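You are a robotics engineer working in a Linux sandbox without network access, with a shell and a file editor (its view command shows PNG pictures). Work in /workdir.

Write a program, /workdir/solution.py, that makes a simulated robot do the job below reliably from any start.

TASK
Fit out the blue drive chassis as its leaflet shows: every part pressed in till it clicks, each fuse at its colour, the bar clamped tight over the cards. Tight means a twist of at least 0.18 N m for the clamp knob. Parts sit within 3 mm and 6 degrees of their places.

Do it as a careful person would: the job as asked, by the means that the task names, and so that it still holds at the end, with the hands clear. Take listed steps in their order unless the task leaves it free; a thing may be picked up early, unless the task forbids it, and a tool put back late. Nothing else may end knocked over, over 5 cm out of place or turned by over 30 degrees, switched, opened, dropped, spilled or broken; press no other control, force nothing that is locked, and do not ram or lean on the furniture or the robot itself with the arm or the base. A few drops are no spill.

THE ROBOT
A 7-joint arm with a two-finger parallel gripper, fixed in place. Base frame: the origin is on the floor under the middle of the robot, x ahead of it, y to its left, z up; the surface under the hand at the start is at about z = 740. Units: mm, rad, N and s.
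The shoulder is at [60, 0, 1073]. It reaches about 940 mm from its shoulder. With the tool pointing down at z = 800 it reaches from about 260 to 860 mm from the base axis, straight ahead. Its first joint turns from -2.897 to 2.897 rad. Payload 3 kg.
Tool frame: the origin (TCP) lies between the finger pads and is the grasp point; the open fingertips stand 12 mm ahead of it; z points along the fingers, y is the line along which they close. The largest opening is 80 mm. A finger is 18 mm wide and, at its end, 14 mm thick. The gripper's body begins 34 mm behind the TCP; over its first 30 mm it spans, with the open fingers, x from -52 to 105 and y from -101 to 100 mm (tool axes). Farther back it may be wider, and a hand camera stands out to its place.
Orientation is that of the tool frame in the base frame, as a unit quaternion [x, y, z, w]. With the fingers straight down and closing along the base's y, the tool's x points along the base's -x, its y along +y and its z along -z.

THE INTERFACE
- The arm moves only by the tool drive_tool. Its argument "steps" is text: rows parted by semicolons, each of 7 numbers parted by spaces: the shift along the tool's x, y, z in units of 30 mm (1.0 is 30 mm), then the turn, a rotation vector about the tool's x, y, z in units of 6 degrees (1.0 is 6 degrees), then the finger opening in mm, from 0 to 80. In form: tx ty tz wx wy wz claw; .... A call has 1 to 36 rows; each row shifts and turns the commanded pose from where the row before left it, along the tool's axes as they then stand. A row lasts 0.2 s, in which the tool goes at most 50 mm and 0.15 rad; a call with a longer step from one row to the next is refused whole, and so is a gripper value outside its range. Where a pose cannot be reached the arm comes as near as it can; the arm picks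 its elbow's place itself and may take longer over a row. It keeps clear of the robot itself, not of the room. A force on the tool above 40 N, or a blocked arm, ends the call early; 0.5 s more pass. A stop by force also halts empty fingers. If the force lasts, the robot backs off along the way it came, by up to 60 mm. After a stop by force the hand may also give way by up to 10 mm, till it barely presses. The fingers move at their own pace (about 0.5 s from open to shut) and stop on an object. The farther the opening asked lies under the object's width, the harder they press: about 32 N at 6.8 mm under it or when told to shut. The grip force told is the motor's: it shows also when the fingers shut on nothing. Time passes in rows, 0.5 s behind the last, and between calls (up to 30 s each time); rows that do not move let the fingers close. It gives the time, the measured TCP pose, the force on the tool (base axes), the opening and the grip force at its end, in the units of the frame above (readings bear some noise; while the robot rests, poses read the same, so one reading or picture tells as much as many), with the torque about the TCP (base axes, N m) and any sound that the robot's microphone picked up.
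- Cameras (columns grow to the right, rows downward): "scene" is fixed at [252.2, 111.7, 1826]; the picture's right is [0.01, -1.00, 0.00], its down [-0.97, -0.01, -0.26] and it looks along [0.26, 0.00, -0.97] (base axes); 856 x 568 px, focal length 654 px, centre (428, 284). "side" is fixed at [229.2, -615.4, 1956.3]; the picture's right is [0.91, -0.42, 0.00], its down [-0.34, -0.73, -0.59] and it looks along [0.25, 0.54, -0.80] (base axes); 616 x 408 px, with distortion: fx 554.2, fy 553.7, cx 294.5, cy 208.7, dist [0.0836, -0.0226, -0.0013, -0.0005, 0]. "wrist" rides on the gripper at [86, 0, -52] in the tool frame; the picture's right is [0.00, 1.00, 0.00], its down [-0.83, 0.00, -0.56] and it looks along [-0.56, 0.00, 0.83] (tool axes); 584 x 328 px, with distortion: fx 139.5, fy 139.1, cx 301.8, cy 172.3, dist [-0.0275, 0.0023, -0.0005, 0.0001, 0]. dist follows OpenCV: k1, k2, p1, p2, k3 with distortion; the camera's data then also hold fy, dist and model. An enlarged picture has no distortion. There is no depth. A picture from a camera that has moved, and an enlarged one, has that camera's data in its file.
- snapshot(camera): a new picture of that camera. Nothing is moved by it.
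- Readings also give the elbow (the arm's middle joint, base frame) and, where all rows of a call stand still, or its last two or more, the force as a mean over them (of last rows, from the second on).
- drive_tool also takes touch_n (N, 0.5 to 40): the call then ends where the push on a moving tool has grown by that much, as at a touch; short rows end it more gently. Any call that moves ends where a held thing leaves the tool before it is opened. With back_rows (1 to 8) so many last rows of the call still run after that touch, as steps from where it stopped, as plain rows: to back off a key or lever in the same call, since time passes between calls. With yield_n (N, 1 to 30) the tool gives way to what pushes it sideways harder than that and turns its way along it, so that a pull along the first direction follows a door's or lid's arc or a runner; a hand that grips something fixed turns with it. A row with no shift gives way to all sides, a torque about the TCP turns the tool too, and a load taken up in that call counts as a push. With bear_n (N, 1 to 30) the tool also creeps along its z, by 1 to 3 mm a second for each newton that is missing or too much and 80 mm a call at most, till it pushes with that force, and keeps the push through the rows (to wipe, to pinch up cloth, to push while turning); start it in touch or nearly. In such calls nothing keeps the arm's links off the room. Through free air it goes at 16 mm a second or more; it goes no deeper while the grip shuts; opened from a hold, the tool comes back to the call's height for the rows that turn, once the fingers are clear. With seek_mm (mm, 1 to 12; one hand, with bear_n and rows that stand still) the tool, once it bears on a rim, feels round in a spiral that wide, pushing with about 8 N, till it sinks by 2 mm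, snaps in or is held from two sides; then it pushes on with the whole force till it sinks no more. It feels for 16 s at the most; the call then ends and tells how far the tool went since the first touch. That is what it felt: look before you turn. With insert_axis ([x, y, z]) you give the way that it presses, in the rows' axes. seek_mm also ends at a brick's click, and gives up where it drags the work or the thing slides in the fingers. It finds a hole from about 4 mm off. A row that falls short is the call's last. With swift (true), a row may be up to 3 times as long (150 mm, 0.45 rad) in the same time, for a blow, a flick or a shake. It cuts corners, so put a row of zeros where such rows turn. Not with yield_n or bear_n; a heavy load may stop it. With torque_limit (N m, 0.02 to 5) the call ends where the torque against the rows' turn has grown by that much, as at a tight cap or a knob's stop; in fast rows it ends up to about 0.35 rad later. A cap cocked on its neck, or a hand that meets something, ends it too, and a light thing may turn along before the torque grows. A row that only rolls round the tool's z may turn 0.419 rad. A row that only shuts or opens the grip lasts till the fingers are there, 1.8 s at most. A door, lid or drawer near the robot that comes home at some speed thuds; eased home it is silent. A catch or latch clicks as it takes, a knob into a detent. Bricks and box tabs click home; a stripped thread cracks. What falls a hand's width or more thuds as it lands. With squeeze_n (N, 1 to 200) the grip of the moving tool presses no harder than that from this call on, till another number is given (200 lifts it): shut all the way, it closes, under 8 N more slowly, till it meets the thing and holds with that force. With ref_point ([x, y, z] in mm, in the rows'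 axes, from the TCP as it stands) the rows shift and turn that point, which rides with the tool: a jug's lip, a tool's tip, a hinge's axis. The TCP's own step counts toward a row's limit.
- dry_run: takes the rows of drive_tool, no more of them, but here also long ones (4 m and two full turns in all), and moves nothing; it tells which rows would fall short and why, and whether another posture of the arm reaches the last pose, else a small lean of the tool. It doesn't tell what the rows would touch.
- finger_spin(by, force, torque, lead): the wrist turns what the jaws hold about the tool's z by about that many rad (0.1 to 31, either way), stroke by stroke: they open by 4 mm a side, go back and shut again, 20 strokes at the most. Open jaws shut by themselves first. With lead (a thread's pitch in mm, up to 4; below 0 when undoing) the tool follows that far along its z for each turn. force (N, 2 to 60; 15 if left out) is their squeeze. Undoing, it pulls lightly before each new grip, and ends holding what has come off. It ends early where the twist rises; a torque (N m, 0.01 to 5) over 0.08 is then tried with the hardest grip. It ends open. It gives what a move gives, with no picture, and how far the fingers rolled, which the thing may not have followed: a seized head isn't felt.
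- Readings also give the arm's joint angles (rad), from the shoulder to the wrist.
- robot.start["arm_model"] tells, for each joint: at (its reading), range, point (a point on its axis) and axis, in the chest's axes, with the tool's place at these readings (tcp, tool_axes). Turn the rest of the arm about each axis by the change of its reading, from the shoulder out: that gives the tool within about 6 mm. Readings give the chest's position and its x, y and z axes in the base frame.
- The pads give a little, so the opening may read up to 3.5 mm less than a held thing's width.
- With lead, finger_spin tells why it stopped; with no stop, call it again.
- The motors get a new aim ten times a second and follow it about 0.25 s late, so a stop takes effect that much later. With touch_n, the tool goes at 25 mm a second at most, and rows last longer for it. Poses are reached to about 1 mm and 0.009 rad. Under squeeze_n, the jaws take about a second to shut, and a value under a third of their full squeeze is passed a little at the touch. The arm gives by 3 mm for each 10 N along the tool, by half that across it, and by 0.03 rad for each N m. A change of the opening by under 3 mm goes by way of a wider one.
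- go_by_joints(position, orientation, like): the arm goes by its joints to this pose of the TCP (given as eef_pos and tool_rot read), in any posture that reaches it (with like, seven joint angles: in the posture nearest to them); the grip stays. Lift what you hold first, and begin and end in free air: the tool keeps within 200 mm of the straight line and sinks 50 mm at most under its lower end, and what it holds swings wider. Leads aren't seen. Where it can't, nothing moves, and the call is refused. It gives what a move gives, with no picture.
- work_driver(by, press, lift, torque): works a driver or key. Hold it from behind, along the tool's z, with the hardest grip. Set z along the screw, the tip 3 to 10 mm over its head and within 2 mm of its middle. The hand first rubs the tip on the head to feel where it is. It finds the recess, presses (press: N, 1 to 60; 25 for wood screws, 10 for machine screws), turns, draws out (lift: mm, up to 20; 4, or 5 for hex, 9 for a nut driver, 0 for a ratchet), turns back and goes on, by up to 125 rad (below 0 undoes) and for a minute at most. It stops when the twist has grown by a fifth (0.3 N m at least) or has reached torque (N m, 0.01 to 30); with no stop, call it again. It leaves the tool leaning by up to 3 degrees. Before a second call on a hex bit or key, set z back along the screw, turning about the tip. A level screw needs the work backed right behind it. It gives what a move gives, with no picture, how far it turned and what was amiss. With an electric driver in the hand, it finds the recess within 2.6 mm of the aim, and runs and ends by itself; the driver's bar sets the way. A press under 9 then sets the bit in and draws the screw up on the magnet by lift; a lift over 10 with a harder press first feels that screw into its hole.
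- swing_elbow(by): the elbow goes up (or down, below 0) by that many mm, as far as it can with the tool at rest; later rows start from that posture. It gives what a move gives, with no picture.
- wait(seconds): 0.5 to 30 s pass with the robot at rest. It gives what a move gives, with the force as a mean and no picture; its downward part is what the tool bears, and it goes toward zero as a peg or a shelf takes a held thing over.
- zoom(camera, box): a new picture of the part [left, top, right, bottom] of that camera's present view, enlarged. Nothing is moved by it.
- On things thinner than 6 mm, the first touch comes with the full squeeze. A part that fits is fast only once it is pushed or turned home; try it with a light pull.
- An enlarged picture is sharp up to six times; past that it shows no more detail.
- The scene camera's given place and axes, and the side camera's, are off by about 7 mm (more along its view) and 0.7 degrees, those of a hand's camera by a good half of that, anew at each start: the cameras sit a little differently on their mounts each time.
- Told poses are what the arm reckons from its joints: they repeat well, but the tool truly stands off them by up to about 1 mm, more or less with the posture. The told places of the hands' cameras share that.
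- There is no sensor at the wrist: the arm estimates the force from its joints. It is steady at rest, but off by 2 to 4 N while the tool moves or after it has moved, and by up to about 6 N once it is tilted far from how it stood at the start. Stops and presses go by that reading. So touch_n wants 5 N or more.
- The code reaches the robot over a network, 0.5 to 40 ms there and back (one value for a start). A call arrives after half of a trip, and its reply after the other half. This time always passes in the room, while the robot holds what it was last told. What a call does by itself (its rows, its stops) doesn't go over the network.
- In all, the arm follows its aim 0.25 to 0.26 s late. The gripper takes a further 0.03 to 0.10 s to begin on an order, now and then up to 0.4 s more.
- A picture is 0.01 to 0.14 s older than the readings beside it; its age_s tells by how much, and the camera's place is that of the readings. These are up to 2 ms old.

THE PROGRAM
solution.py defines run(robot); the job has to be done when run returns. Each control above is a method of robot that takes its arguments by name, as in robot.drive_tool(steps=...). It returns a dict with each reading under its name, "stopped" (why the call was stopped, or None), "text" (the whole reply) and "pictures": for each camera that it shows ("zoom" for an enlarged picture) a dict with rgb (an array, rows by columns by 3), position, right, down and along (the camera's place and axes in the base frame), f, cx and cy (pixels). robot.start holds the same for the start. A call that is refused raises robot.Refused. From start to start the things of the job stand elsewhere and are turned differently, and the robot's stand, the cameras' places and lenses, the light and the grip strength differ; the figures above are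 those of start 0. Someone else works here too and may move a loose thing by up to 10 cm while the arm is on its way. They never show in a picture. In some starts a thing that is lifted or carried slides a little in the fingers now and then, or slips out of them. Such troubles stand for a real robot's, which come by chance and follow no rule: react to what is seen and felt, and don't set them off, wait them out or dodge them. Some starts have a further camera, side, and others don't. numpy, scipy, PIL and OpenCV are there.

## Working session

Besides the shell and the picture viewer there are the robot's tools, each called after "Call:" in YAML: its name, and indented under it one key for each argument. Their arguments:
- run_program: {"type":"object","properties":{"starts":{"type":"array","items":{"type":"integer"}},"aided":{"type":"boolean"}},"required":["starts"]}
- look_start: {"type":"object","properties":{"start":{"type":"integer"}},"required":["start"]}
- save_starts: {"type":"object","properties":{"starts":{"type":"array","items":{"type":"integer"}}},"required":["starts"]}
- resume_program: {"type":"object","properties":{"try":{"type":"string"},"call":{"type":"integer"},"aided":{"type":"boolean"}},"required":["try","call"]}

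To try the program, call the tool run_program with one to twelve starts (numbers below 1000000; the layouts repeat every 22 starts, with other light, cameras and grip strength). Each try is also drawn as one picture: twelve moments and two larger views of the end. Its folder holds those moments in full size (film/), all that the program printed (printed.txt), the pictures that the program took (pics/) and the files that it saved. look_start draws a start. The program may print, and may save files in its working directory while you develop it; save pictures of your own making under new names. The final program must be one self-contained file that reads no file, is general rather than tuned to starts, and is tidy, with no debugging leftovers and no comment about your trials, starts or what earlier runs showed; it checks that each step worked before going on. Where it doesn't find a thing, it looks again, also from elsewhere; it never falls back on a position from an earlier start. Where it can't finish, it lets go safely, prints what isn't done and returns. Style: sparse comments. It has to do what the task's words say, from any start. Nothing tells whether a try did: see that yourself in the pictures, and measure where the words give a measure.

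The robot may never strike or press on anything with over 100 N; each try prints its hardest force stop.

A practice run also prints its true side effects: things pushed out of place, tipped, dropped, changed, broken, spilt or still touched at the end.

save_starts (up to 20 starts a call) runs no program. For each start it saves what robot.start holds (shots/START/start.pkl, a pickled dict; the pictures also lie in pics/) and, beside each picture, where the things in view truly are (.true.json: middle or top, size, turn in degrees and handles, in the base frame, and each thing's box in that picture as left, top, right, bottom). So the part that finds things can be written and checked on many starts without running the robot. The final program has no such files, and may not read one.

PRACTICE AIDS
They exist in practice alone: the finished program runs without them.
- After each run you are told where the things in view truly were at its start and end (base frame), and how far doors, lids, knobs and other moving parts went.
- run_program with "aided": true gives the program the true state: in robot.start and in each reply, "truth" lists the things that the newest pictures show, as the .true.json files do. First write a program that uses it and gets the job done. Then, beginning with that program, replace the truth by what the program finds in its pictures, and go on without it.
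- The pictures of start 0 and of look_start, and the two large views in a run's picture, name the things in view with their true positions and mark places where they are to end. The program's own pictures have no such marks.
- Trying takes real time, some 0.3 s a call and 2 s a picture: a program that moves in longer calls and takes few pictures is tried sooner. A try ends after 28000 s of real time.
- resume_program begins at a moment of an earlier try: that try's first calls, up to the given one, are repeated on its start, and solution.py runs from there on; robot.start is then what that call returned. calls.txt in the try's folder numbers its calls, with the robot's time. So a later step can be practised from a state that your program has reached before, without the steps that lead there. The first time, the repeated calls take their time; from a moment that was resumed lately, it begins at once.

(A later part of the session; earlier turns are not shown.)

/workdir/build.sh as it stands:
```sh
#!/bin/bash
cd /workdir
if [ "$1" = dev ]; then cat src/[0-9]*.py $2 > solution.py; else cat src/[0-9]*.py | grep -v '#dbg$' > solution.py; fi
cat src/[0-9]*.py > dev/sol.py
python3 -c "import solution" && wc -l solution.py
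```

```bash
cd /workdir && cat src/40_finding.py src/45_ground.py; grep -n "^def \|^class \|    def " src/30_vision.py; cat dev/t_stock.py; cat dev/lg.py
```

```text
# ---------------------------------------------------------------- finding things

FAR = 2000.


def disc(radius):
    return cv2.getStructuringElement(cv2.MORPH_ELLIPSE, (2 * int(round(radius)) + 1,) * 2)


def edge_map(pictures, points):
    """Edges that the pictures agree on at a level grid of points, as doubled directions."""
    total, count = 0, 0
    for picture in pictures:
        tone = picture.read(picture.smooth, points)
        dx, dy = (cv2.Sobel(tone, cv2.CV_32F, *order) / 8 for order in ((0, 1), (1, 0)))
        doubled = np.dstack([(dx * dx - dy * dy).sum(2), 2 * (dx * dy).sum(2)])
        seen = picture.inside(picture.project(points), 3)[..., None]
        total, count = total + seen * doubled / (norm(doubled, axis=2, keepdims=True) + .03), count + seen
    return (total / (count + .5)).astype(np.float32)


def spot_flat(shape, level, pictures, points, yaws):
    """The place of a flat thing, by the edges of its top."""
    spots, along, first, second, _ = shape.samples
    on_top = spots[:, 2] > spots[:, 2].max() - .5

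    def template(yaw, step):
        half = int(norm(spots, axis=1).max() / step) + 4
        patch = np.zeros((2 * half + 1, 2 * half + 1, 2), np.float32)
        i, j, _ = (apply(turn(Z, yaw), spots[on_top]) / step + half).round().astype(int).T
        x, y, _ = apply(turn(Z, yaw), along[on_top]).T
        np.add.at(patch, (i, j), -np.column_stack([x * x - y * y, 2 * x * y]))
        return cv2.GaussianBlur(patch, (0, 0), 1)

    edges = edge_map(pictures, points * (1, 1, 0) + level * Z)
    edges[CHASSIS.solids[2].outside(points * (1, 1, 0)) < 6] = 0
    _, T = best_match(edges, template, points * (1, 1, 0), yaws)
    return shift(z=level - spots[:, 2].max()) @ T


def clue_maps(kind, point, picture, others):
    """Round a point of a picture: how well each pixel suits an outline, an inner edge or the inside."""
    half = int(norm(kind.shape.corners - kind.middle, axis=1).max()) + 28
    scale, centre = picture.scale(point), picture.project(point)
    pixels = (centre + scale * grid(-half, half + 1, -half, half + 1, 1)[..., :2]).astype(np.float32)
    blur = max(.45 * scale, .1)
    tone = sample(cv2.GaussianBlur(picture.smooth, (0, 0), blur), pixels)
    colour = cv2.morphologyEx(sample(cv2.GaussianBlur(picture.mask(*kind.colours), (0, 0), blur), pixels), cv2.MORPH_CLOSE, disc(3))
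    rays = picture.rays(pixels)
    depth = first_hit([*others, *picture.hand], picture.eye, rays.reshape(-1, 3)).reshape(pixels.shape[:2])
    hidden = (depth < picture.f / scale - 6) | ~picture.inside(pixels)
    slopes = [cv2.Sobel(tone, cv2.CV_32F, *order) / 8 for order in ((0, 1), (1, 0))]
    rims, inner = [], []
    for x, y in ring(0, 0, 1, 16):
        edge = norm(x * slopes[0] + y * slopes[1], axis=2)
        edge = cv2.GaussianBlur(edge / (edge + .2), (0, 0), 1)
        inside, outside = (ndimage.shift(colour, (way * x, way * y), order=1, mode="nearest") for way in (2, -2))
        rims.append(.7 * edge + .6 * inside - .4 * outside)
        inner.append(.4 * edge + .6 * colour)
    maps = np.array(rims + inner + [.6 * colour])
    maps[:, hidden] = .35
    return maps, centre, scale


def rough_poses(kind, point, pictures, others, floors):
    """The poses near a point that suit the pictures best: some upright, some lying, some leaning."""
    attitudes = kind.attitudes
    spots, along, first, second = (np.einsum("nij,pj->npi", attitudes[:, :3, :3], v) for v in kind.outline)
    heights = apply(attitudes, kind.middle)[:, 2]
    views = []
    for picture in pictures:
        maps, centre, scale = clue_maps(kind, point, picture, others)
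        sight, size = unit(picture.eye - point), maps.shape[1]
        flat = np.array([picture.project(point + axis) - centre for axis in (X, Y, Z)]) / scale
        a, b = first @ sight, second @ sight
        normal = (along @ flat)[..., ::-1] * (1, -1)
        normal *= np.sign((normal * ((first + second) @ flat)).sum(-1, keepdims=True))
        layer = (np.arctan2(normal[..., 1], normal[..., 0]) * 8 / np.pi).round().astype(int) % 16
        layer = np.where(a * b < 0, layer, np.where(a > 0, layer + 16, 32))
        weight = np.where(a * b < 0, 1, .35).astype(np.float32)
        cells = ((picture.project(point + spots) - centre) / scale).round().astype(int) + size // 2
        views.append((maps.ravel(), (layer * size + cells[..., 0]) * size + cells[..., 1], weight / weight.sum(1)[:, None], flat, size))

    def rate(which, places):
        total = 0
        for maps, index, weight, flat, size in views:
            moves = np.clip(((places - point) @ flat).round().astype(int), -25, 25) @ (size, 1)
            total += np.einsum("nmp,np->nm", maps.take(index[which, None] + moves[..., None], mode="clip"), weight[which])
        return total / len(views)

    around = grid(-12, 13, -12, 13, 3).reshape(-1, 3) + point * (1, 1, 0)
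    around = np.concatenate([around + floor * Z for floor in floors])
    upright, level = attitudes[:, 2, 2] > .999, abs(attitudes[:, 2, :3]).max(1) > .999
    poses = []
    for group, count in ((upright, 3), (level & ~upright, 6), (~level, 10)):
        which = np.flatnonzero(group)
        places = around + heights[which, None, None] * Z
        for step, kept in ((2, 200), (1.5, 100), (1, 50), (0, 50)):
            scores = rate(which, places)
            best = np.argsort(-scores.max(1))[:kept]
            which, found = which[best], places[best, scores[best].argmax(1)]
            places = found[:, None] + step * np.array(list(product((-1, 0, 1), repeat=3)))
        for i, place in zip(which, found):
            T = shift(*place - heights[i] * Z) @ attitudes[i]
            if len(poses) < count and not any(alike(kind, T, other) for other in poses):
                poses.append(T)
    return poses


def alike(kind, A, B):
    """Whether the body fills much the same space in both poses."""
    half = np.array(kind.size) / 2
    corners = apply(inv(A) @ B, kind.shape.solids[0].corners) - kind.middle
    return (abs(corners) - half).max() < 2.6


def paintwork(kind, poses, pictures, others):
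    """Above zero where print and holes show as expected, below it where the faces look wrong."""
    total, count = 0, 20
    for T, picture in zip(poses, pictures):
        points, normals, marked = kind.faces
        points, blockers = apply(T, points), [*others, *picture.hand, *kind.shape.placed(T)[1:]]
        seen = (unit(picture.eye - points) @ T[:3, :3] * normals).sum(1) > .35
        seen &= picture.inside(picture.project(points))
        seen[seen] = first_hit(blockers, picture.eye, points[seen] - picture.eye) > 1
        for normal in np.unique(normals[seen], axis=0):
            face = seen & (normals @ normal > 0)
            value = picture.read(picture.tones[2], points[face])
            foreign = np.clip(abs(np.log(value / np.median(value))) / .3 - .5, 0, 1)
            if kind.colours:
                missing = 1 - picture.read(picture.mask(*kind.colours), points[face])
                foreign = np.maximum(foreign, missing * (.4 if "dark" in kind.colours else 1))
            total += np.where(marked[face], 2 * (foreign - .25), -foreign).sum()
            count += face.sum()
    return total / count


def refine(kind, T, pictures, others, spread=(2, 2, 2, .12, .12, .12), reaches=(2.5, 1.8, 1.2, .8, .7)):
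    """The part fitted from a near pose. Its merit is about 0.8 if it is right, and under 0.4 if not."""
    T, poses = fit(kind.shape, T, pictures, spread, reaches, others)
    return Part(kind, T, agreement(kind.shape, poses, pictures, others) + paintwork(kind, poses, pictures, others))


def locate(kind, point, pictures, others, floors=(0,)):
    """The best pose for a part of this kind near the point, and its lead over the lookalikes."""
    def rank(part):
        misfit = abs(apply(part.T, kind.shape.corners)[:, 2].min() - np.array(floors)).min()
        return part.merit + .04 * (abs(part.T[2, :3]).max() > .997) - .03 * np.clip(misfit - 1.5, 0, 4)

    best = max((refine(kind, T, pictures, others) for T in rough_poses(kind, point, pictures, others, floors)), key=rank)
    flips = [refine(kind, best.T @ turned, pictures, others, reaches=(1.5, 1, .7)) for turned in kind.lookalikes]
    flips.sort(key=rank, reverse=True)
    return flips[0], rank(flips[0]) - rank(flips[1])


def close_merit(kind, T, picture, others=()):
    """How well one close picture bears a pose out. The edges across it count most, as they tell the height."""
    across = abs(visible_edges(kind.shape, T, picture, others)[2][:, 1]) > .7
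    if len(across) < 3:
        return 0.
    merit = .4 * paintwork(kind, [T], [picture], others) if kind in SMALL_PARTS else 0
    for which, within, weight in ((across, .5, .7), (~across, .9, .3)):
        merit += weight * support(kind.shape, T, picture, others, within)[which].sum() / (which.sum() + 4)
    return merit


def held_pose(kind, grasp, picture):
    """A held part's merit and pose: as the grasp has it, unless the picture clearly shows otherwise."""
    closing, upward = abs(grasp[:3, 1]), (picture.tool @ inv(grasp))[2, :3] ** 2
    spread = np.r_[.35 + .1 * closing + upward * (1 - closing), .008 + .03 * closing]
    down, crosswise = unit(picture.tool[2, :3] * (-1, 0, -1)), unit(np.cross(apply(inv(picture.tool), picture.eye), Y))

    def trial(slide, angle, doubt):
        start = picture.tool @ shift(*slide) @ turn(Y, angle) @ inv(grasp)
        T, _ = fit(kind.shape, start, [picture], spread, (2, 1.2, .8, .6))
        return close_merit(kind, T, picture) - doubt, T

    best = trial(0 * Z, 0, 0)
    slides = [(mm * down, 0, .04 + .006 * mm) for mm in (2, 4, 6, 8, 10, 13)]
    others = [(mm * crosswise, angle, .12 + .01 * abs(mm) + .1 * bool(angle) + .002 * abs(angle))
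              for mm, angle in product((-5, -2.5, 0, 2.5, 5), range(-28, 29, 7))]
    for slide, angle, doubt in slides + others:
        if best[0] + doubt < .85:
            best = max(best, trial(slide, angle, doubt), key=lambda found: found[0])
    return best


def depth_image(picture, solids):
    """For each pixel, the distance along the view to the nearest solid."""
    pixels = grid(.5, picture.size[0], .5, picture.size[1], 2)[..., :2].swapaxes(0, 1)
    rays = picture.rays(pixels)
    depth = np.minimum(first_hit([*solids, *picture.hand], picture.eye, rays.reshape(-1, 3)), FAR)
    return cv2.resize(depth.reshape(pixels.shape[:2]).astype(np.float32), picture.size, interpolation=cv2.INTER_NEAREST)


def hull(pictures, images, depths, points):
    """At each point, the mean of the images over the pictures that see it, and how many do."""
    total, count = 0, 0
    for picture, image, depth in zip(pictures, images, depths):
        pixels = picture.project(points)
        seen = picture.inside(pixels, 2) & ((points - picture.eye) @ picture.T[:3, 2] < sample(depth, pixels) + 2)
        total, count = total + seen * sample(image, pixels), count + seen
    return total / np.maximum(count, 1), count


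def unexplained(colour, picture, depth):
    """The colour's mask, weakened where the chassis itself or what is fitted there accounts for it."""
    rays = picture.rays(np.dstack(np.meshgrid(*map(np.arange, picture.size))))
    x, y, z = np.moveaxis(picture.eye + depth[..., None] * rays, -1, 0)
    chassis = (np.maximum(abs(x) - 97, abs(y) - 148.3) < 5 * (colour == "blue")) & (depth < FAR)
    board = chassis & (abs(z - BOARD_TOP) < 1.5)
    own = {kind.colours[0]: (abs(x + 24) < 14) & (abs(y - label) < 14) for kind, label in zip(FUSES, FUSE_YS)}
    own["green"] |= ~board & ((y < -38) | (z > SOCKET_TOP + 2))
    weight = np.where(chassis & own.get(colour, ~board), .5, 1).astype(np.float32)
    if colour == "green" and board.any():
        value = picture.tones[2]
        weight[chassis] *= np.clip(2.5 * value[chassis] / np.median(value[board]) - 2.8, .2, 1)
    return weight * picture.mask(colour)


def blobs(colour, pictures, depths, area, levels):
    """Part-sized patches of a colour that the pictures agree on, as (strength, point), the best first."""
    images = []
    for picture, depth in zip(pictures, depths):
        mask = unexplained(colour, picture, depth)
        closed = cv2.morphologyEx(mask, cv2.MORPH_CLOSE, disc(3 * picture.f / picture.eye[2]))
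        lettering = np.clip(closed - mask - .4, 0, 1) * (picture.tones[2] > .8) * (colour == "dark")
        images.append(closed + 2 * cv2.GaussianBlur(lettering, (0, 0), 2))
    layers = []
    for level in levels:
        mean, count = hull(pictures, images, depths, area + level * Z)
        layers.append(cv2.GaussianBlur((mean ** 2 * np.minimum(count, 2) / 2).astype(np.float32), (0, 0), 1.7))
    layers = np.array(layers)
    flat = ndimage.gaussian_filter(layers.max(0) + layers.mean(0), 1) / 2
    strength, found = flat - 1.2 * ndimage.gaussian_filter(flat, 9), []
    while strength.max() > .04:
        i, j = np.unravel_index(strength.argmax(), strength.shape)
        found.append((strength[i, j], area[i, j] + Z * np.average(levels, weights=layers[:, i, j] ** 2)))
        strength[norm(area - area[i, j], axis=2) < 17] = 0
    return found


def clutter_map(pictures, solids, earlier):
    """Heights of what is neither bare table nor one of the solids; the earlier ones where it is not shown."""
    area = grid(*np.column_stack([Ground.CORNER, Ground.CORNER + Ground.SIZE]).ravel() + 1.5, 4)
    shaded = Ground(solids).under(area, 12) > 12
    shaded = cv2.dilate(shaded.astype(np.uint8), disc(3)) > 0
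    vivid, odd, depths = [], [], []
    for picture in pictures:
        _, saturation, value = picture.tones
        for images, foreign in ((vivid, (saturation > .35) & (value > .3)), (odd, (saturation > .13) | (value < .4))):
            images.append(cv2.dilate(cv2.morphologyEx(foreign.astype(np.float32), cv2.MORPH_OPEN, disc(1)), disc(1)))
        explained = cv2.erode(depth_image(picture, solids), disc(4 * picture.f / picture.eye[2]))
        depths.append(np.where(explained < FAR, 0, FAR).astype(np.float32))
    heights = np.zeros(area.shape[:2], np.float32)
    for level in range(2, 50, 5):
        (sure, count), (likely, _) = (hull(pictures, images, depths, area + level * Z) for images in (vivid, odd))
        heights[(np.where(shaded, sure, likely) > .8) & (count > 1)] = level + 4
    shown = sum(picture.inside(picture.project(area)) for picture in pictures)
    heights = np.where(shown < 2, np.minimum(earlier[::4, ::4], 55), heights)
    return cv2.resize(heights, Ground.SIZE[::-1], interpolation=cv2.INTER_NEAREST)


# ---------------------------------------------------------------- free room

class Ground:
    """A height map of what stands on the table, one cell to the mm, with widened copies."""
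    CORNER, SIZE = np.array([-520, -720]), (960, 1360)
    MARGINS = (0, 1, 2, 3, 5, 8, 12)

    def __init__(self, solids, clutter=None):
        self.height = np.zeros(self.SIZE, np.float32) if clutter is None else clutter.copy()
        for solid in solids:
            self.raise_to(solid)

    def raise_to(self, solid):
        low = np.maximum(np.floor(solid.corners.min(0)[:2] - self.CORNER), 0).astype(int)
        high = np.minimum(np.ceil(solid.corners.max(0)[:2] - self.CORNER) + 1, self.SIZE).astype(int)
        if (high <= low).any():
            return
        x, y = np.ogrid[low[0]:high[0], low[1]:high[1]]
        top, bottom = np.inf, -np.inf
        for (nx, ny, nz), offset in zip(solid.normals, solid.offsets):
            level = (offset + .01 - nx * (x + self.CORNER[0]) - ny * (y + self.CORNER[1])) / (nz or 1e-9)
            top, bottom = (np.minimum(top, level), bottom) if nz >= 0 else (top, np.maximum(bottom, level))
        window = self.height[low[0]:high[0], low[1]:high[1]]
        np.maximum(window, np.where(top >= bottom, top, 0), out=window, casting="unsafe")

    @cached_property
    def widened(self):
        maps, current = {0: self.height}, self.height
        for radius in range(1, self.MARGINS[-1] + 1):
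            form = cv2.MORPH_RECT if radius % 5 in (2, 4) else cv2.MORPH_CROSS
            current = cv2.dilate(current, cv2.getStructuringElement(form, (3, 3)))
            if radius in self.MARGINS:
                maps[radius] = current
        return maps

    def cells(self, points):
        index = np.clip((points[..., :2] - self.CORNER + .5).astype(int), 0, np.subtract(self.SIZE, 1))
        return index[..., 0] * self.SIZE[1] + index[..., 1]

    def under(self, points, margin=0):
        return (self.widened[margin] if margin else self.height).take(self.cells(points))

    def room(self, points, headroom):
        """For each set of points, the widest margin that it keeps; -1 where it touches."""
        cells, levels = self.cells(points), points[..., 2]
        room, clear = np.full(len(points), -1), np.arange(len(points))
        for margin in self.MARGINS:
            gaps = levels[clear] - self.widened[margin].take(cells[clear])
            clear = clear[gaps.min(-1) >= headroom(margin)]
            room[clear] = margin
        return room

    def finger_room(self, tools, opening):
        return self.room(apply(tools, finger_skin(round(opening))), lambda margin: .6)

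    def palm_room(self, tools):
        return self.room(apply(tools, PALM_SKIN), lambda margin: margin)

    def hand_room(self, tools, opening, load=None):
        points = np.vstack([PALM_SKIN, finger_skin(round(opening))] + ([] if load is None else [load]))
        return self.room(apply(tools, points), lambda margin: margin)

    def misses_ball(self, centre, radius):
        points = grid(-radius, radius, -radius, radius, 8).reshape(-1, 3) + centre
        spare = radius ** 2 - ((points - centre) ** 2).sum(1)
        return (self.under(points, 5) < centre[2] - np.sqrt(np.maximum(spare, 0)))[spare > 0].all()


@lru_cache(None)
def finger_skin(opening):
    solids = finger_shape(opening).solids
    return np.concatenate([solid.skin(step) for solid, step in zip(solids, (4.5, 9) * 2)])


PALM_SKIN = np.concatenate([solid.skin(16) for solid in PALM.solids])
PALM_SKIN = PALM_SKIN[(np.array([solid.outside(PALM_SKIN) for solid in PALM.solids]) > -1).all(0)]


6:class Picture:
9:    def __init__(self, data):
21:    def eye(self):
24:    def pixels(self, local):
31:    def project(self, points):
34:    def rays(self, pixels):
37:    def inside(self, pixels, border=0):
40:    def scale(self, point):
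44:    def shows(self, point, radius):
47:    def read(self, image, points):
51:    def smooth(self):
55:    def tones(self):
66:    def mask(self, *colours):
79:    def edge_profiles(self, pixels, normals, reach):
87:    def nearest_edges(self, pixels, normals, reach):
99:def sample(image, pixels):
106:def grid(x0, x1, y0, y1, step, level=0.):
111:def visible_edges(shape, T, picture, others=()):
125:def edge_equations(shape, T, picture, reach, others=()):
142:def robust_step(offsets, rates, drift, spread, tolerance=1.):
152:def fit(shape, T, pictures, spread, reaches=(2.5, 1.5, 1, .7), others=()):
171:def support(shape, T, picture, others=(), within=.4):
181:def agreement(shape, poses, pictures, others=()):
186:def slide_onto(shape, T, picture, reach, others=()):
201:def best_match(features, template, points, yaws):
214:def chassis_template(yaw, step):
225:def spot_chassis(picture, points, yaws):
234:def finger_offset(picture, opening):
238:    def likeness(aside):
246:def calibrate(pictures, frame, lens, pivot, pinned=False):
from off import *
import sys,re
from multiprocessing import Pool
class Fake:
    class Refused(Exception): pass
    def __init__(s,k): s.start=pickle.load(open(f'/workdir/shots/{k}/start.pkl','rb'))
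def cell_of(s,st):
    c=Cell(Fake(s)); c.arm.set_frame(st['frame']); c.arm.lens=st['lens']; return c
def one(s):
    st,P=load_run(run_dir(s,'01[123]')); c=cell_of(s,st); LOG.clear(); t=time.time()
    f=Finder(c); c.scene.pictures=P[:15]; f.survey=lambda:None
    def views(point,count=3,*a):
        keep=c.scene.pictures; c.scene.pictures=P; v=c.scene.views(point,count); c.scene.pictures=keep; return v
    c.views=views
    f.take_stock()
    sc=c.scene; pickle.dump(dict(fix={k:v[1] for k,v in sc.fixtures.items()},parts=[(p.kind.name,p.T,p.merit) for p in sc.parts],clutter=sc.clutter[::4,::4]),open(f'scene{s}.pkl','wb'))
    open(f'scene{s}.log','w').write('\n'.join(LOG))
    miss=[k.name for k in SMALL_PARTS+CARDS+[BAR] if f.missing(k)]
    bad=[]
    for n,cc,yaw,tilt in truth_of(st):
        n={'clamp knob':'knob','retaining bar':'bar'}.get(n,n)
        d=[norm(apply(p.T,(p.kind.shape.corners.min(0)+p.kind.shape.corners.max(0))/2)-cc) for p in sc.parts if p.kind.name==n]
        if min(d+[999])>(7 if 'axis' in n else 3.5): bad.append((n,round(min(d+[999]),1)))
    return f"{s} t{time.time()-t:.0f} miss {miss} bad {bad} ex {sum('examine' in l for l in LOG)} merits {' '.join('%.0f'%(p.merit*100) for p in sc.parts)}"
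if __name__=='__main__':
    for r in Pool(2).imap(one,eval(sys.argv[1])): print(r,flush=True)
import sys,re,glob
run=sys.argv[1]; a=float(sys.argv[2]) if len(sys.argv)>2 else 0; b=float(sys.argv[3]) if len(sys.argv)>3 else 1e9; mode=sys.argv[4] if len(sys.argv)>4 else 'a'
t=0
for l in open(f'/workdir/runs/{run}/log.txt'):
    l=l.rstrip()
    if not l.startswith('#'):
        t=float(l.split()[0])
    if a<=t<=b and (mode!='n' or l.startswith('#')):
        if mode!='q': l=re.sub(r' q \[[^]]*\]','',l)
        l=re.sub(r'np.float64\(([^)]*)\)',r'\1',l); l=re.sub(r' +',' ',l).replace('[ ','[').replace(' ]',']')
        l=l.replace('; the commanded pose is now the measured one','').replace('terminal block','TB')
        if not l.startswith('#'): l=re.sub(r'(-?\d+\.\d)\d+',r'\1',l) if mode!='q' else l
        print((f'{t:.0f} ' if mode=='n' else '')+l[:230])
```

```bash
cd /workdir && ./build.sh dev && cd dev && sed -i "s/c.arm.set_frame(st\['frame'\]); c.arm.lens=st\['lens'\]/c.arm.set_frame(st['frame'], st['lens'])/" t_stock.py && mkdir -p bak && cp scene*.pkl bak/ && (OMP_NUM_THREADS=1 nohup python3 t_stock.py "range(22)" > t_stock.out 2>&1 &) ; ls ../runs; cd ..; grep -n "DONE" runs/014_start0/log.txt | tail -5; python3 dev/lg.py 014_start0 0 9999 a | tail -60
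```

```text
2210 solution.py
003_start11
004_start11
005_start0
006_start0
007_start0
008_start0
009_start0
010_start0
010_start1
011_start12
011_start20
012_start0
012_start1
012_start2
012_start3
012_start4
012_start5
012_start6
012_start7
012_start8
012_start9
013_start10
013_start11
013_start13
013_start14
013_start15
013_start16
013_start17
013_start18
013_start19
013_start21
014_start0
015_start10
015_start2
015_start6
015_start8
359:# DONE relay 69.87
446:# DONE relay 80.86
479:# DONE terminal block 84.09
512:# DONE terminal block 86.97
637:# DONE terminal block 126.13
# examine [132. -151. 35.32] [('green fuse', -0.22, 0.15), ('TB', -0.19, 0.01)] [180, 181, 182]
# examine [-141. -454. 9.11] [('green fuse', 0.35, 0.4), ('TB', 0.33, 0.27)] [175, 177, 178]
# examine [-136. -457.01 17.46] [('green fuse', 0.23, 0.21), ('TB', 0.28, 0.08)] [175, 178, 179, 177, 176]
# examine [141. -136. 33.7] [('green fuse', -0.19, 0.12), ('TB', -0.05, 0.11)] [180, 181, 182]
# examine [-84. 128. 24.21] [('green fuse', -0.07, 0.14), ('TB', -0.07, 0.24)] [183, 185, 184]
# examine [-84. 110. 25.11] [('green fuse', 0.12, 0.07), ('TB', -0.07, 0.29)] [183, 185, 184]
# TROUBLE no TB was found where it can be taken
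1132.2 [-140.6 310.6 337.0] tilt [-0.0 -0.1] yaw -0.0 err [-0.0 0.1 -0.0] F [1.4, -1.2, -0.4] w 80.0 0.0
1134.4 [-140.4 90.4 337.6] tilt [0.0 -0.1] yaw -0.0 err [0.1 -0.0 0.5] F [0.4, -0.9, 0.5] w 80.0 0.1
1136.5 [-140.5 -129.8 337.0] tilt [0.0 -0.1] yaw -0.0 err [0.0 -0.3 -0.0] F [1.3, 1.6, -0.6] w 80.0 0.1
1138.6 [-141.2 -349.6 337.0] tilt [0.0 -0.1] yaw -0.0 err [-0.6 -0.1 -0.0] F [0.6, -0.7, 1.3] w 80.0 0.0
1139.5 [-141.2 -349.4 337.0] tilt [0.0 -0.1] yaw -0.0 err [-0.4 0.0 -0.0] F [0.4, -1.3, 1.2] w 80.0 0.1 out of reach, approached as far as the arm can: row 1
1141.4 [38.7 -389.4 337.2] tilt [0.0 0.0] yaw -0.0 err [-0.6 0.0 0.0] F [0.7, -0.4, -0.2] w 80.0 0.0
1142.2 [38.6 -389.5 337.4] tilt [-0.0 -0.1] yaw -0.0 err [-0.5 -0.0 0.2] F [0.8, -0.5, -0.7] w 80.0 0.1 out of reach, approached as far as the arm can: row 1
1143.5 [77.9 -359.1 318.2] tilt [-0.0 -0.1] yaw -0.0 err [-0.1 0.3 -0.3] F [1.6, -0.8, 0.6] w 80.0 0.1
1144.3 [77.8 -359.1 318.3] tilt [-0.0 -0.1] yaw -0.0 err [-0.2 0.2 -0.1] F [1.6, -0.7, 0.5] w 80.0 0.0 out of reach, approached as far as the arm can: row 1
1145.8 [82.5 -254.1 318.1] tilt [-0.0 -0.1] yaw -0.0 err [-0.5 -0.3 -0.4] F [-0.5, -1.0, 1.0] w 80.0 0.1
1146.7 [82.5 -254.1 318.2] tilt [-0.0 -0.1] yaw -0.0 err [-0.3 -0.2 -0.2] F [-0.2, -0.7, 0.9] w 80.0 0.1 out of reach, approached as far as the arm can: row 1
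1148.2 [39.6 -169.4 337.0] tilt [-0.0 -0.1] yaw -0.0 err [0.2 0.0 -0.0] F [1.4, -0.7, 0.8] w 80.0 0.0
1150.9 [39.7 181.2 336.4] tilt [-0.0 -0.1] yaw 0.1 err [0.3 0.7 -0.6] F [0.3, 2.1, 0.8] w 80.0 0.0
1152.6 [-46.5 276.3 318.7] tilt [-0.0 -0.1] yaw -0.0 err [0.4 0.2 0.1] F [1.9, -1.0, 0.6] w 80.0 0.1
1154.0 [-32.7 250.8 275.3] tilt [0.0 -0.1] yaw -0.0 err [0.6 0.3 -0.1] F [0.3, 0.0, 0.7] w 80.0 0.0
# spots green [[-138, -436, 11], [132, -151, 35], [141, -136, 34], [-141, -454, 9], [-84, 128, 24], [-84, 110, 25]]
# examine [-138. -436. 11.06] [('green fuse', 0.15, 0.34), ('TB', 0.31, 0.08)] [175, 176, 177]
# examine [-139.61 -445.65 12.86] [('green fuse', 0.24, 0.26), ('TB', 0.23, 0.05)] [175, 177, 176, 179, 178]
# examine [132. -151. 35.39] [('green fuse', -0.22, 0.15), ('TB', -0.29, 0.07)] [180, 181, 182]
# examine [141. -136. 33.71] [('green fuse', -0.19, 0.12), ('TB', -0.05, 0.11)] [180, 181, 182]
# examine [-141. -454. 8.97] [('green fuse', 0.37, 0.43), ('TB', 0.34, 0.01)] [175, 177, 178]
# examine [-136.75 -457.2 17.85] [('green fuse', 0.18, 0.22), ('TB', 0.23, 0.01)] [175, 178, 177, 179, 176]
# examine [-84. 128. 24.35] [('green fuse', -0.06, 0.11), ('TB', -0.09, 0.23)] [183, 185, 184]
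# examine [-84. 110. 25.17] [('green fuse', -0.14, 0.08), ('TB', -0.07, 0.29)] [183, 185, 184]
# TROUBLE no TB was found where it can be taken
1171.9 [-140.7 310.8 337.2] tilt [-0.0 -0.1] yaw -0.0 err [-0.1 0.3 0.1] F [-0.8, -0.1, 0.3] w 80.0 0.0
1174.0 [-140.4 90.4 337.1] tilt [0.0 -0.1] yaw -0.0 err [0.1 -0.0 0.0] F [0.4, -0.8, -0.8] w 80.0 0.0
1176.1 [-140.9 -129.4 337.2] tilt [0.0 -0.1] yaw 0.1 err [-0.3 0.0 0.1] F [1.6, 1.4, 1.2] w 80.0 0.0
1177.0 [-140.9 -129.4 337.3] tilt [0.0 -0.1] yaw -0.0 err [-0.2 0.0 0.1] F [1.6, 1.5, 1.5] w 80.0 0.0 out of reach, approached as far as the arm can: row 1
1179.1 [-140.6 -349.8 337.2] tilt [0.0 -0.1] yaw -0.0 err [-0.0 -0.3 0.1] F [0.6, 0.3, 0.4] w 80.0 0.1
1179.9 [-140.6 -349.7 337.2] tilt [0.0 -0.1] yaw -0.0 err [-0.0 -0.1 0.1] F [0.3, 0.2, 0.4] w 80.0 0.0 out of reach, approached as far as the arm can: row 1
1181.8 [38.7 -389.9 336.6] tilt [0.0 0.0] yaw -0.0 err [-0.6 -0.4 -0.5] F [0.4, 1.7, -0.1] w 80.0 0.0
1183.0 [38.6 -389.9 337.] tilt [-0.0 -0.1] yaw -0.0 err [-0.5 -0.2 0.0] F [0.4, 1.3, -0.3] w 80.0 0.0 out of reach, approached as far as the arm can: row 1
1184.3 [77.7 -359.6 318.4] tilt [-0.0 -0.1] yaw -0.0 err [-0.3 -0.1 -0.1] F [1.4, -0.5, 0.9] w 80.0 0.0
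1185.6 [77.7 -359.7 318.5] tilt [0.0 -0.1] yaw -0.0 err [-0.2 -0.2 -0.0] F [1.0, 0.0, 0.2] w 80.0 0.0 out of reach, approached as far as the arm can: row 1
1187.1 [82.8 -254.0 318.6] tilt [-0.0 -0.1] yaw -0.0 err [-0.2 -0.2 0.0] F [0.8, -1.1, -0.2] w 80.0 0.0
1188.3 [82.8 -254.0 318.8] tilt [-0.0 -0.1] yaw -0.0 err [-0.1 -0.1 0.2] F [0.8, -0.8, -0.2] w 80.0 0.1 out of reach, approached as far as the arm can: row 1
1189.8 [39.9 -169.5 337.0] tilt [-0.0 -0.1] yaw -0.0 err [0.5 -0.0 -0.0] F [-1.2, 0.4, 0.9] w 80.0 0.0
1191.0 [40.0 -169.6 337.1] tilt [-0.0 -0.1] yaw -0.0 err [0.4 -0.1 0.0] F [-0.6, 1.2, -0.9] w 80.0 0.1 out of reach, approached as far as the arm can: row 1
1193.7 [40.3 180.3 336.9] tilt [-0.0 -0.1] yaw -0.0 err [0.9 -0.1 -0.1] F [0.3, -0.8, -0.5] w 80.0 0.1
1195.4 [-46.8 276.0 318.8] tilt [-0.0 -0.1] yaw -0.0 err [0.1 -0.1 0.2] F [1.2, -0.7, 1.0] w 80.0 0.0
1196.8 [-33.2 250.3 275.9] tilt [-0.0 -0.1] yaw -0.0 err [0.1 -0.1 0.4] F [0.9, 1.3, 1.0] w 80.0 0.1
# spots green [[-138, -436, 11], [132, -151, 35], [141, -136, 34], [-84, 128, 24], [-141, -454, 9], [-84, 110, 25]]
# examine [-138. -436. 11.11] [('green fuse', 0.14, 0.4), ('TB', 0.31, 0.08)] [175, 176, 177]
# examine [-139.61 -445.65 12.86] [('green fuse', 0.24, 0.26), ('TB', 0.23, 0.05)] [175, 177, 176, 179, 178]
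# examine [132. -151. 35.41] [('green fuse', -0.22, 0.15), ('TB', -0.29, 0.07)] [180, 181, 182]
# examine [141. -136. 33.7] [('green fuse', -0.19, 0.12), ('TB', -0.05, 0.11)] [180, 181, 182]
# examine [-84. 128. 24.45] [('green fuse', -0.1, 0.01), ('TB', -0.01, 0.26)] [183, 185, 184]
# examine [-141. -454. 8.88] [('green fuse', 0.37, 0.43), ('TB', 0.31, 0.21)] [175, 177, 178]
# examine [-136.75 -457.2 17.85] [('green fuse', 0.18, 0.22), ('TB', 0.23, 0.01)] [175, 178, 177, 179, 176]
# examine [-84. 110. 25.21] [('green fuse', -0.14, 0.08), ('TB', -0.07, 0.29)] [183, 185, 184]
# TROUBLE no TB was found where it can be taken
1215.8 [-170.2 -0.3 260.5] tilt [0.0 -0.1] yaw -0.0 err [-0.2 -0.3 0.5] F [1.3, 1.9, 1.2] w 80.0 0.1
```

```bash
cd /workdir && for r in 015_start2 015_start6 015_start8 015_start10; do echo == $r; cat runs/$r/printed.txt | head -30; done; cat src/30_vision.py | sed -n 1,200p
```

```text
== 015_start2
570 s: no free way to a place
620 s: the axis card is no longer where it was
621 s: the axis card is no longer where it was
623 s: the axis card is no longer where it was
624 s: the axis card is no longer where it was
626 s: the axis card is no longer where it was
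628 s: the axis card is no longer where it was
635 s: the axis card is no longer where it was
gave up on the axis card
653 s: no free way to a place
780 s: the fingers did not get hold of the yellow fuse
826 s: the fingers did not get hold of the yellow fuse
1506 s: no free way to a place
1510 s: no free way to a place
1514 s: no free way to a place
1518 s: no free way to a place
1522 s: no free way to a place
1527 s: no free way to a place
1534 s: no free way to a place
1539 s: no free way to a place
1545 s: no free way to a place
gave up on the knob
1549 s: no free way to a place
1554 s: no free way to a place
1559 s: no free way to a place
1564 s: no free way to a place
1570 s: no free way to a place
1576 s: no free way to a place
1581 s: no free way to a place
1587 s: no free way to a place
== 015_start6
509 s: no free way to a place
701 s: the orange fuse is no longer where it was
1499 s: the arm was stopped in row 2: the force on the tool passed its limit at 40 N (the readings are from after the stop); the commanded pose is now the measured one
no knob was found where it can be taken
The chassis is fitted out.
== 015_start8
236 s: the fingers did not get hold of the main card
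251 s: the fingers did not get hold of the main card
443 s: no free way to a place
696 s: the axis card did not go in
1019 s: the axis card did not go in
1186 s: the axis card did not go in
1342 s: the axis card did not go in
1507 s: the axis card did not go in
1660 s: the axis card did not go in
1783 s: the axis card did not go in
gave up on the axis card
1960 s: the axis card did not go in
2096 s: the axis card did not go in
2248 s: the axis card did not go in
no axis card was found where it can be taken
no axis card was found where it can be taken
2745 s: the yellow fuse is no longer where it was
gave up on the yellow fuse
gave up on the green fuse
3100 s: the orange fuse is no longer where it was
3207 s: the orange fuse slipped out of the fingers
gave up on the orange fuse
3873 s: the knob slipped out of the fingers
no knob was found where it can be taken
no knob was found where it can be taken
The chassis is fitted out.
== 015_start10
no green fuse was found where it can be taken
The chassis is fitted out.
# ---------------------------------------------------------------- pictures

HUES = {"green": (127, 24, .2), "yellow": (47, 9, .45), "orange": (23, 7, .5), "red": (3, 10, .4), "blue": (220, 18, .35)}


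class Picture:
    """One picture, with its camera's pose (x right, y down, z along the view)."""

    def __init__(self, data):
        self.rgb = np.ascontiguousarray(data["rgb"])
        self.size = np.array(self.rgb.shape[1::-1])
        self.f = data["f"]
        self.centre = np.array([data["cx"], data["cy"]]) - .5
        self.bend = data["dist"][:2] if data.get("dist") is not None else (0, 0)
        axes = np.column_stack([data["right"], data["down"], data["along"]])
        self.told = pose(Rotation.from_matrix(axes).as_matrix(), data["position"])
        self.T = self.told
        self.hand, self.masks = [], {}

    @property
    def eye(self):
        return self.T[:3, 3]

    def pixels(self, local):
        flat = local[..., :2] / np.maximum(local[..., 2:], 1e-3)
        if self.bend[0]:
            r2 = np.minimum((flat ** 2).sum(-1, keepdims=True), 9)
            flat = flat * (1 + self.bend[0] * r2 + self.bend[1] * r2 ** 2)
        return flat * self.f + self.centre

    def project(self, points):
        return self.pixels((points - self.eye) @ self.T[:3, :3])

    def rays(self, pixels):
        return np.dstack([(pixels - self.centre) / self.f, np.ones(pixels.shape[:2])]) @ self.T[:3, :3].T

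    def inside(self, pixels, border=0):
        return ((pixels >= border) & (pixels <= self.size - 1 - border)).all(-1)

    def scale(self, point):
        """Pixels per mm at the point."""
        return self.f / max((point - self.eye) @ self.T[:3, 2], 1.)

    def shows(self, point, radius):
        return self.inside(self.project(point), radius * self.scale(point))

    def read(self, image, points):
        return sample(image, self.project(points))

    @cached_property
    def smooth(self):
        return cv2.GaussianBlur(np.sqrt(self.rgb.astype(np.float32) + 8), (0, 0), .9)

    @cached_property
    def tones(self):
        """Hue, saturation and brightness, with the table as the measure of grey."""
        rgb = cv2.GaussianBlur(self.rgb.astype(np.float32) + 1, (0, 0), .7)
        some, cast = rgb[::4, ::4].reshape(-1, 3), np.ones(3)
        for limit in (.3, .15, .08):
            paleness = np.ptp(some / cast, axis=1) / some.max(1) + (some.mean(1) < 50)
            grey = some[paleness <= max(limit, np.percentile(paleness, 3))]
            cast = np.median(grey / grey.mean(1, keepdims=True), 0)
        white = (cast * np.percentile(grey.mean(1), 60)).astype(np.float32)
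        return cv2.split(cv2.cvtColor(rgb / white, cv2.COLOR_RGB2HSV))

    def mask(self, *colours):
        """How surely (0 to 1) each pixel has one of the colours."""
        hue, saturation, value = self.tones
        for colour in set(colours) - set(self.masks):
            if colour == "dark":
                sure = np.minimum((.66 - value) / .2, (.3 - saturation) / .1)
            else:
                middle, width, least = HUES[colour]
                off = abs((hue - middle + 180) % 360 - 180)
                sure = np.minimum(np.minimum(2.5 - 2 * off / width, 2 * saturation / least - 1.3), value / .1 - 1.2)
            self.masks[colour] = np.clip(sure, 0, 1)
        return np.max([self.masks[colour] for colour in colours], 0)

    def edge_profiles(self, pixels, normals, reach):
        """Edge strength across each expected edge, in half pixels from -reach to reach."""
        steps = np.arange(-reach - 1, reach + 1.01, .5)
        line = pixels[:, None] + normals[:, None] * steps[:, None]
        along = normals[:, None, ::-1] * (1, -1)
        tone = sum(sample(self.smooth, line + k * along) for k in (-3, -1.5, 0, 1.5, 3)) / 5
        return steps[1:-1], norm(tone[:, 2:] - tone[:, :-2], axis=2)

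    def nearest_edges(self, pixels, normals, reach):
        steps, strength = self.edge_profiles(pixels, normals, reach)
        inner = strength[:, 1:-1]
        peaks = (inner >= strength[:, 2:]) & (inner > strength[:, :-2])
        merit = np.sqrt(inner) * peaks * np.exp(-.5 * (steps[1:-1] / (.7 * reach)) ** 2)
        i, j = np.arange(len(pixels)), merit.argmax(1) + 1
        a, b, c = strength[i, j - 1], strength[i, j], strength[i, j + 1]
        found = merit.max(1) > 0
        offset = steps[j] + found * .25 * (a - c) / np.minimum(a - 2 * b + c, -1e-6)
        return offset, b * found


def sample(image, pixels):
    pixels = np.asarray(pixels, np.float32)
    table = pixels.reshape(-1, pixels.shape[-2], 2)
    values = cv2.remap(image, table, None, cv2.INTER_LINEAR, borderMode=cv2.BORDER_REPLICATE)
    return values.reshape(pixels.shape[:-1] + image.shape[2:])


def grid(x0, x1, y0, y1, step, level=0.):
    xs, ys = np.meshgrid(np.arange(x0, x1, step), np.arange(y0, y1, step), indexing="ij")
    return np.stack([xs, ys, np.full(xs.shape, level)], -1).astype(np.float32)


def visible_edges(shape, T, picture, others=()):
    """The shape's edge points in view, with their pixels and their normals in the picture."""
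    camera = inv(T) @ picture.T
    eye = camera[:3, 3]
    points, along = shape.edges_from(eye)
    local = (points - eye) @ camera[:3, :3]
    keep = np.flatnonzero(picture.inside(picture.pixels(local), 4) & (local[:, 2] > 10))
    keep = keep[first_hit(shape.solids, eye, points[keep] - eye, .5) > 1]
    keep = keep[first_hit([*others, *picture.hand], picture.eye, apply(T, points[keep]) - picture.eye) > 1]
    pixels = picture.pixels(local[keep])
    tangent = unit(picture.pixels(local[keep] + .1 * along[keep] @ camera[:3, :3]) - pixels)
    return points[keep], pixels, tangent[:, ::-1] * (-1, 1)


def edge_equations(shape, T, picture, reach, others=()):
    """How far each edge lies off, and how that changes with the shape's and the camera's pose."""
    points, pixels, normals = visible_edges(shape, T, picture, others)
    if len(points) < 3:
        return np.zeros(0), np.zeros((0, 12))
    camera = inv(T) @ picture.T
    local = (points - camera[:3, 3]) @ camera[:3, :3]
    span = reach * picture.f / np.median(local[:, 2])
    offset, strength = picture.nearest_edges(pixels, normals, max(2, round(span)))
    slope = np.column_stack([normals, -(normals * local[:, :2]).sum(1) / local[:, 2]])
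    slope *= picture.f / local[:, 2:]
    own = slope @ camera[:3, :3].T
    rates = np.hstack([own, np.cross(points, own), -slope, -np.cross(local, slope)])
    found, noise = strength > .12, max(.5, span / 4)
    return offset[found] / noise, rates[found] / noise


def robust_step(offsets, rates, drift, spread, tolerance=1.):
    """The change that fits the edges best, given how far from the prior the pose already is."""
    step, prior = np.zeros(len(drift)), 1 / np.asarray(spread) ** 2
    for scale in np.r_[np.geomspace(tolerance, 1, 4), 1, 1, 1, 1]:
        weight = .1 / (1 + ((offsets - rates @ step) / scale) ** 2) ** 1.5
        normal = rates.T @ (rates * weight[:, None]) + np.diag(prior)
        step = np.linalg.solve(normal, rates.T @ (weight * offsets) - prior * drift)
    return step


def fit(shape, T, pictures, spread, reaches=(2.5, 1.5, 1, .7), others=()):
    """Refines a pose on the edges in the pictures; spread is its doubt in mm and rad, in its own axes.

    Several pictures may each be off by a little. Returns the pose, and the pose as each one shows it.
    """
    first, count = T, len(pictures)
    play, doubt = np.zeros((count, 3)), np.r_[spread, np.full(3 * count, .6 if count > 1 else .01)]
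    for reach in reaches:
        offsets, rates = [], []
        for i, picture in enumerate(pictures):
            offset, rate = edge_equations(shape, T @ shift(*play[i]), picture, reach, others)
            offsets.append(offset)
            rates.append(np.hstack([rate[:, :6], np.kron(np.eye(count)[i], rate[:, :3])]))
        drift = np.r_[untwist(inv(first) @ T), play.ravel()]
        step = robust_step(np.concatenate(offsets), np.concatenate(rates), drift, doubt)
        T, play = T @ twist(step[:6]), play + step[6:].reshape(-1, 3)
    return T, [T @ shift(*own) for own in play]


def support(shape, T, picture, others=(), within=.4):
    """For each edge point in view, how well (0 to 1) the picture bears it out."""
    points, pixels, normals = visible_edges(shape, T, picture, others)
    if len(points) < 3:
        return np.zeros(0)
    slack = max(.8, within * picture.scale(apply(T, points.mean(0))))
    offset, strength = picture.nearest_edges(pixels, normals, round(2.5 * slack))
    return np.exp(-.5 * (offset / slack) ** 2) * np.clip(strength / .2 - .4, 0, 1)


def agreement(shape, poses, pictures, others=()):
    marks = np.concatenate([support(shape, T, picture, others) for T, picture in zip(poses, pictures)])
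    return marks.sum() / (len(marks) + 15)


def slide_onto(shape, T, picture, reach, others=()):
    """Shifts a pose on the level, by up to reach, to where its edges fit best."""
    points, pixels, normals = visible_edges(shape, T, picture, others)
    if len(points) < 3:
        return T
    points = apply(T, points)
    scale = picture.scale(points.mean(0))
    steps, strength = picture.edge_profiles(pixels, normals, round(1.5 * reach * scale))
    strength = ndimage.gaussian_filter1d(np.minimum(strength, .8), max(.7 * scale, 1), axis=1)
    rates = np.array([((picture.project(points + axis) - pixels) * normals).sum(1) for axis in (X, Y)])
    moves = grid(-reach, reach + .1, -reach, reach + .1, max(.5, reach / 15)).reshape(-1, 3)
    index = np.clip(((moves[:, :2] @ rates - steps[0]) * 2).round().astype(int), 0, len(steps) - 1)
    return shift(*moves[strength[np.arange(len(points)), index].sum(1).argmax()]) @ T
```

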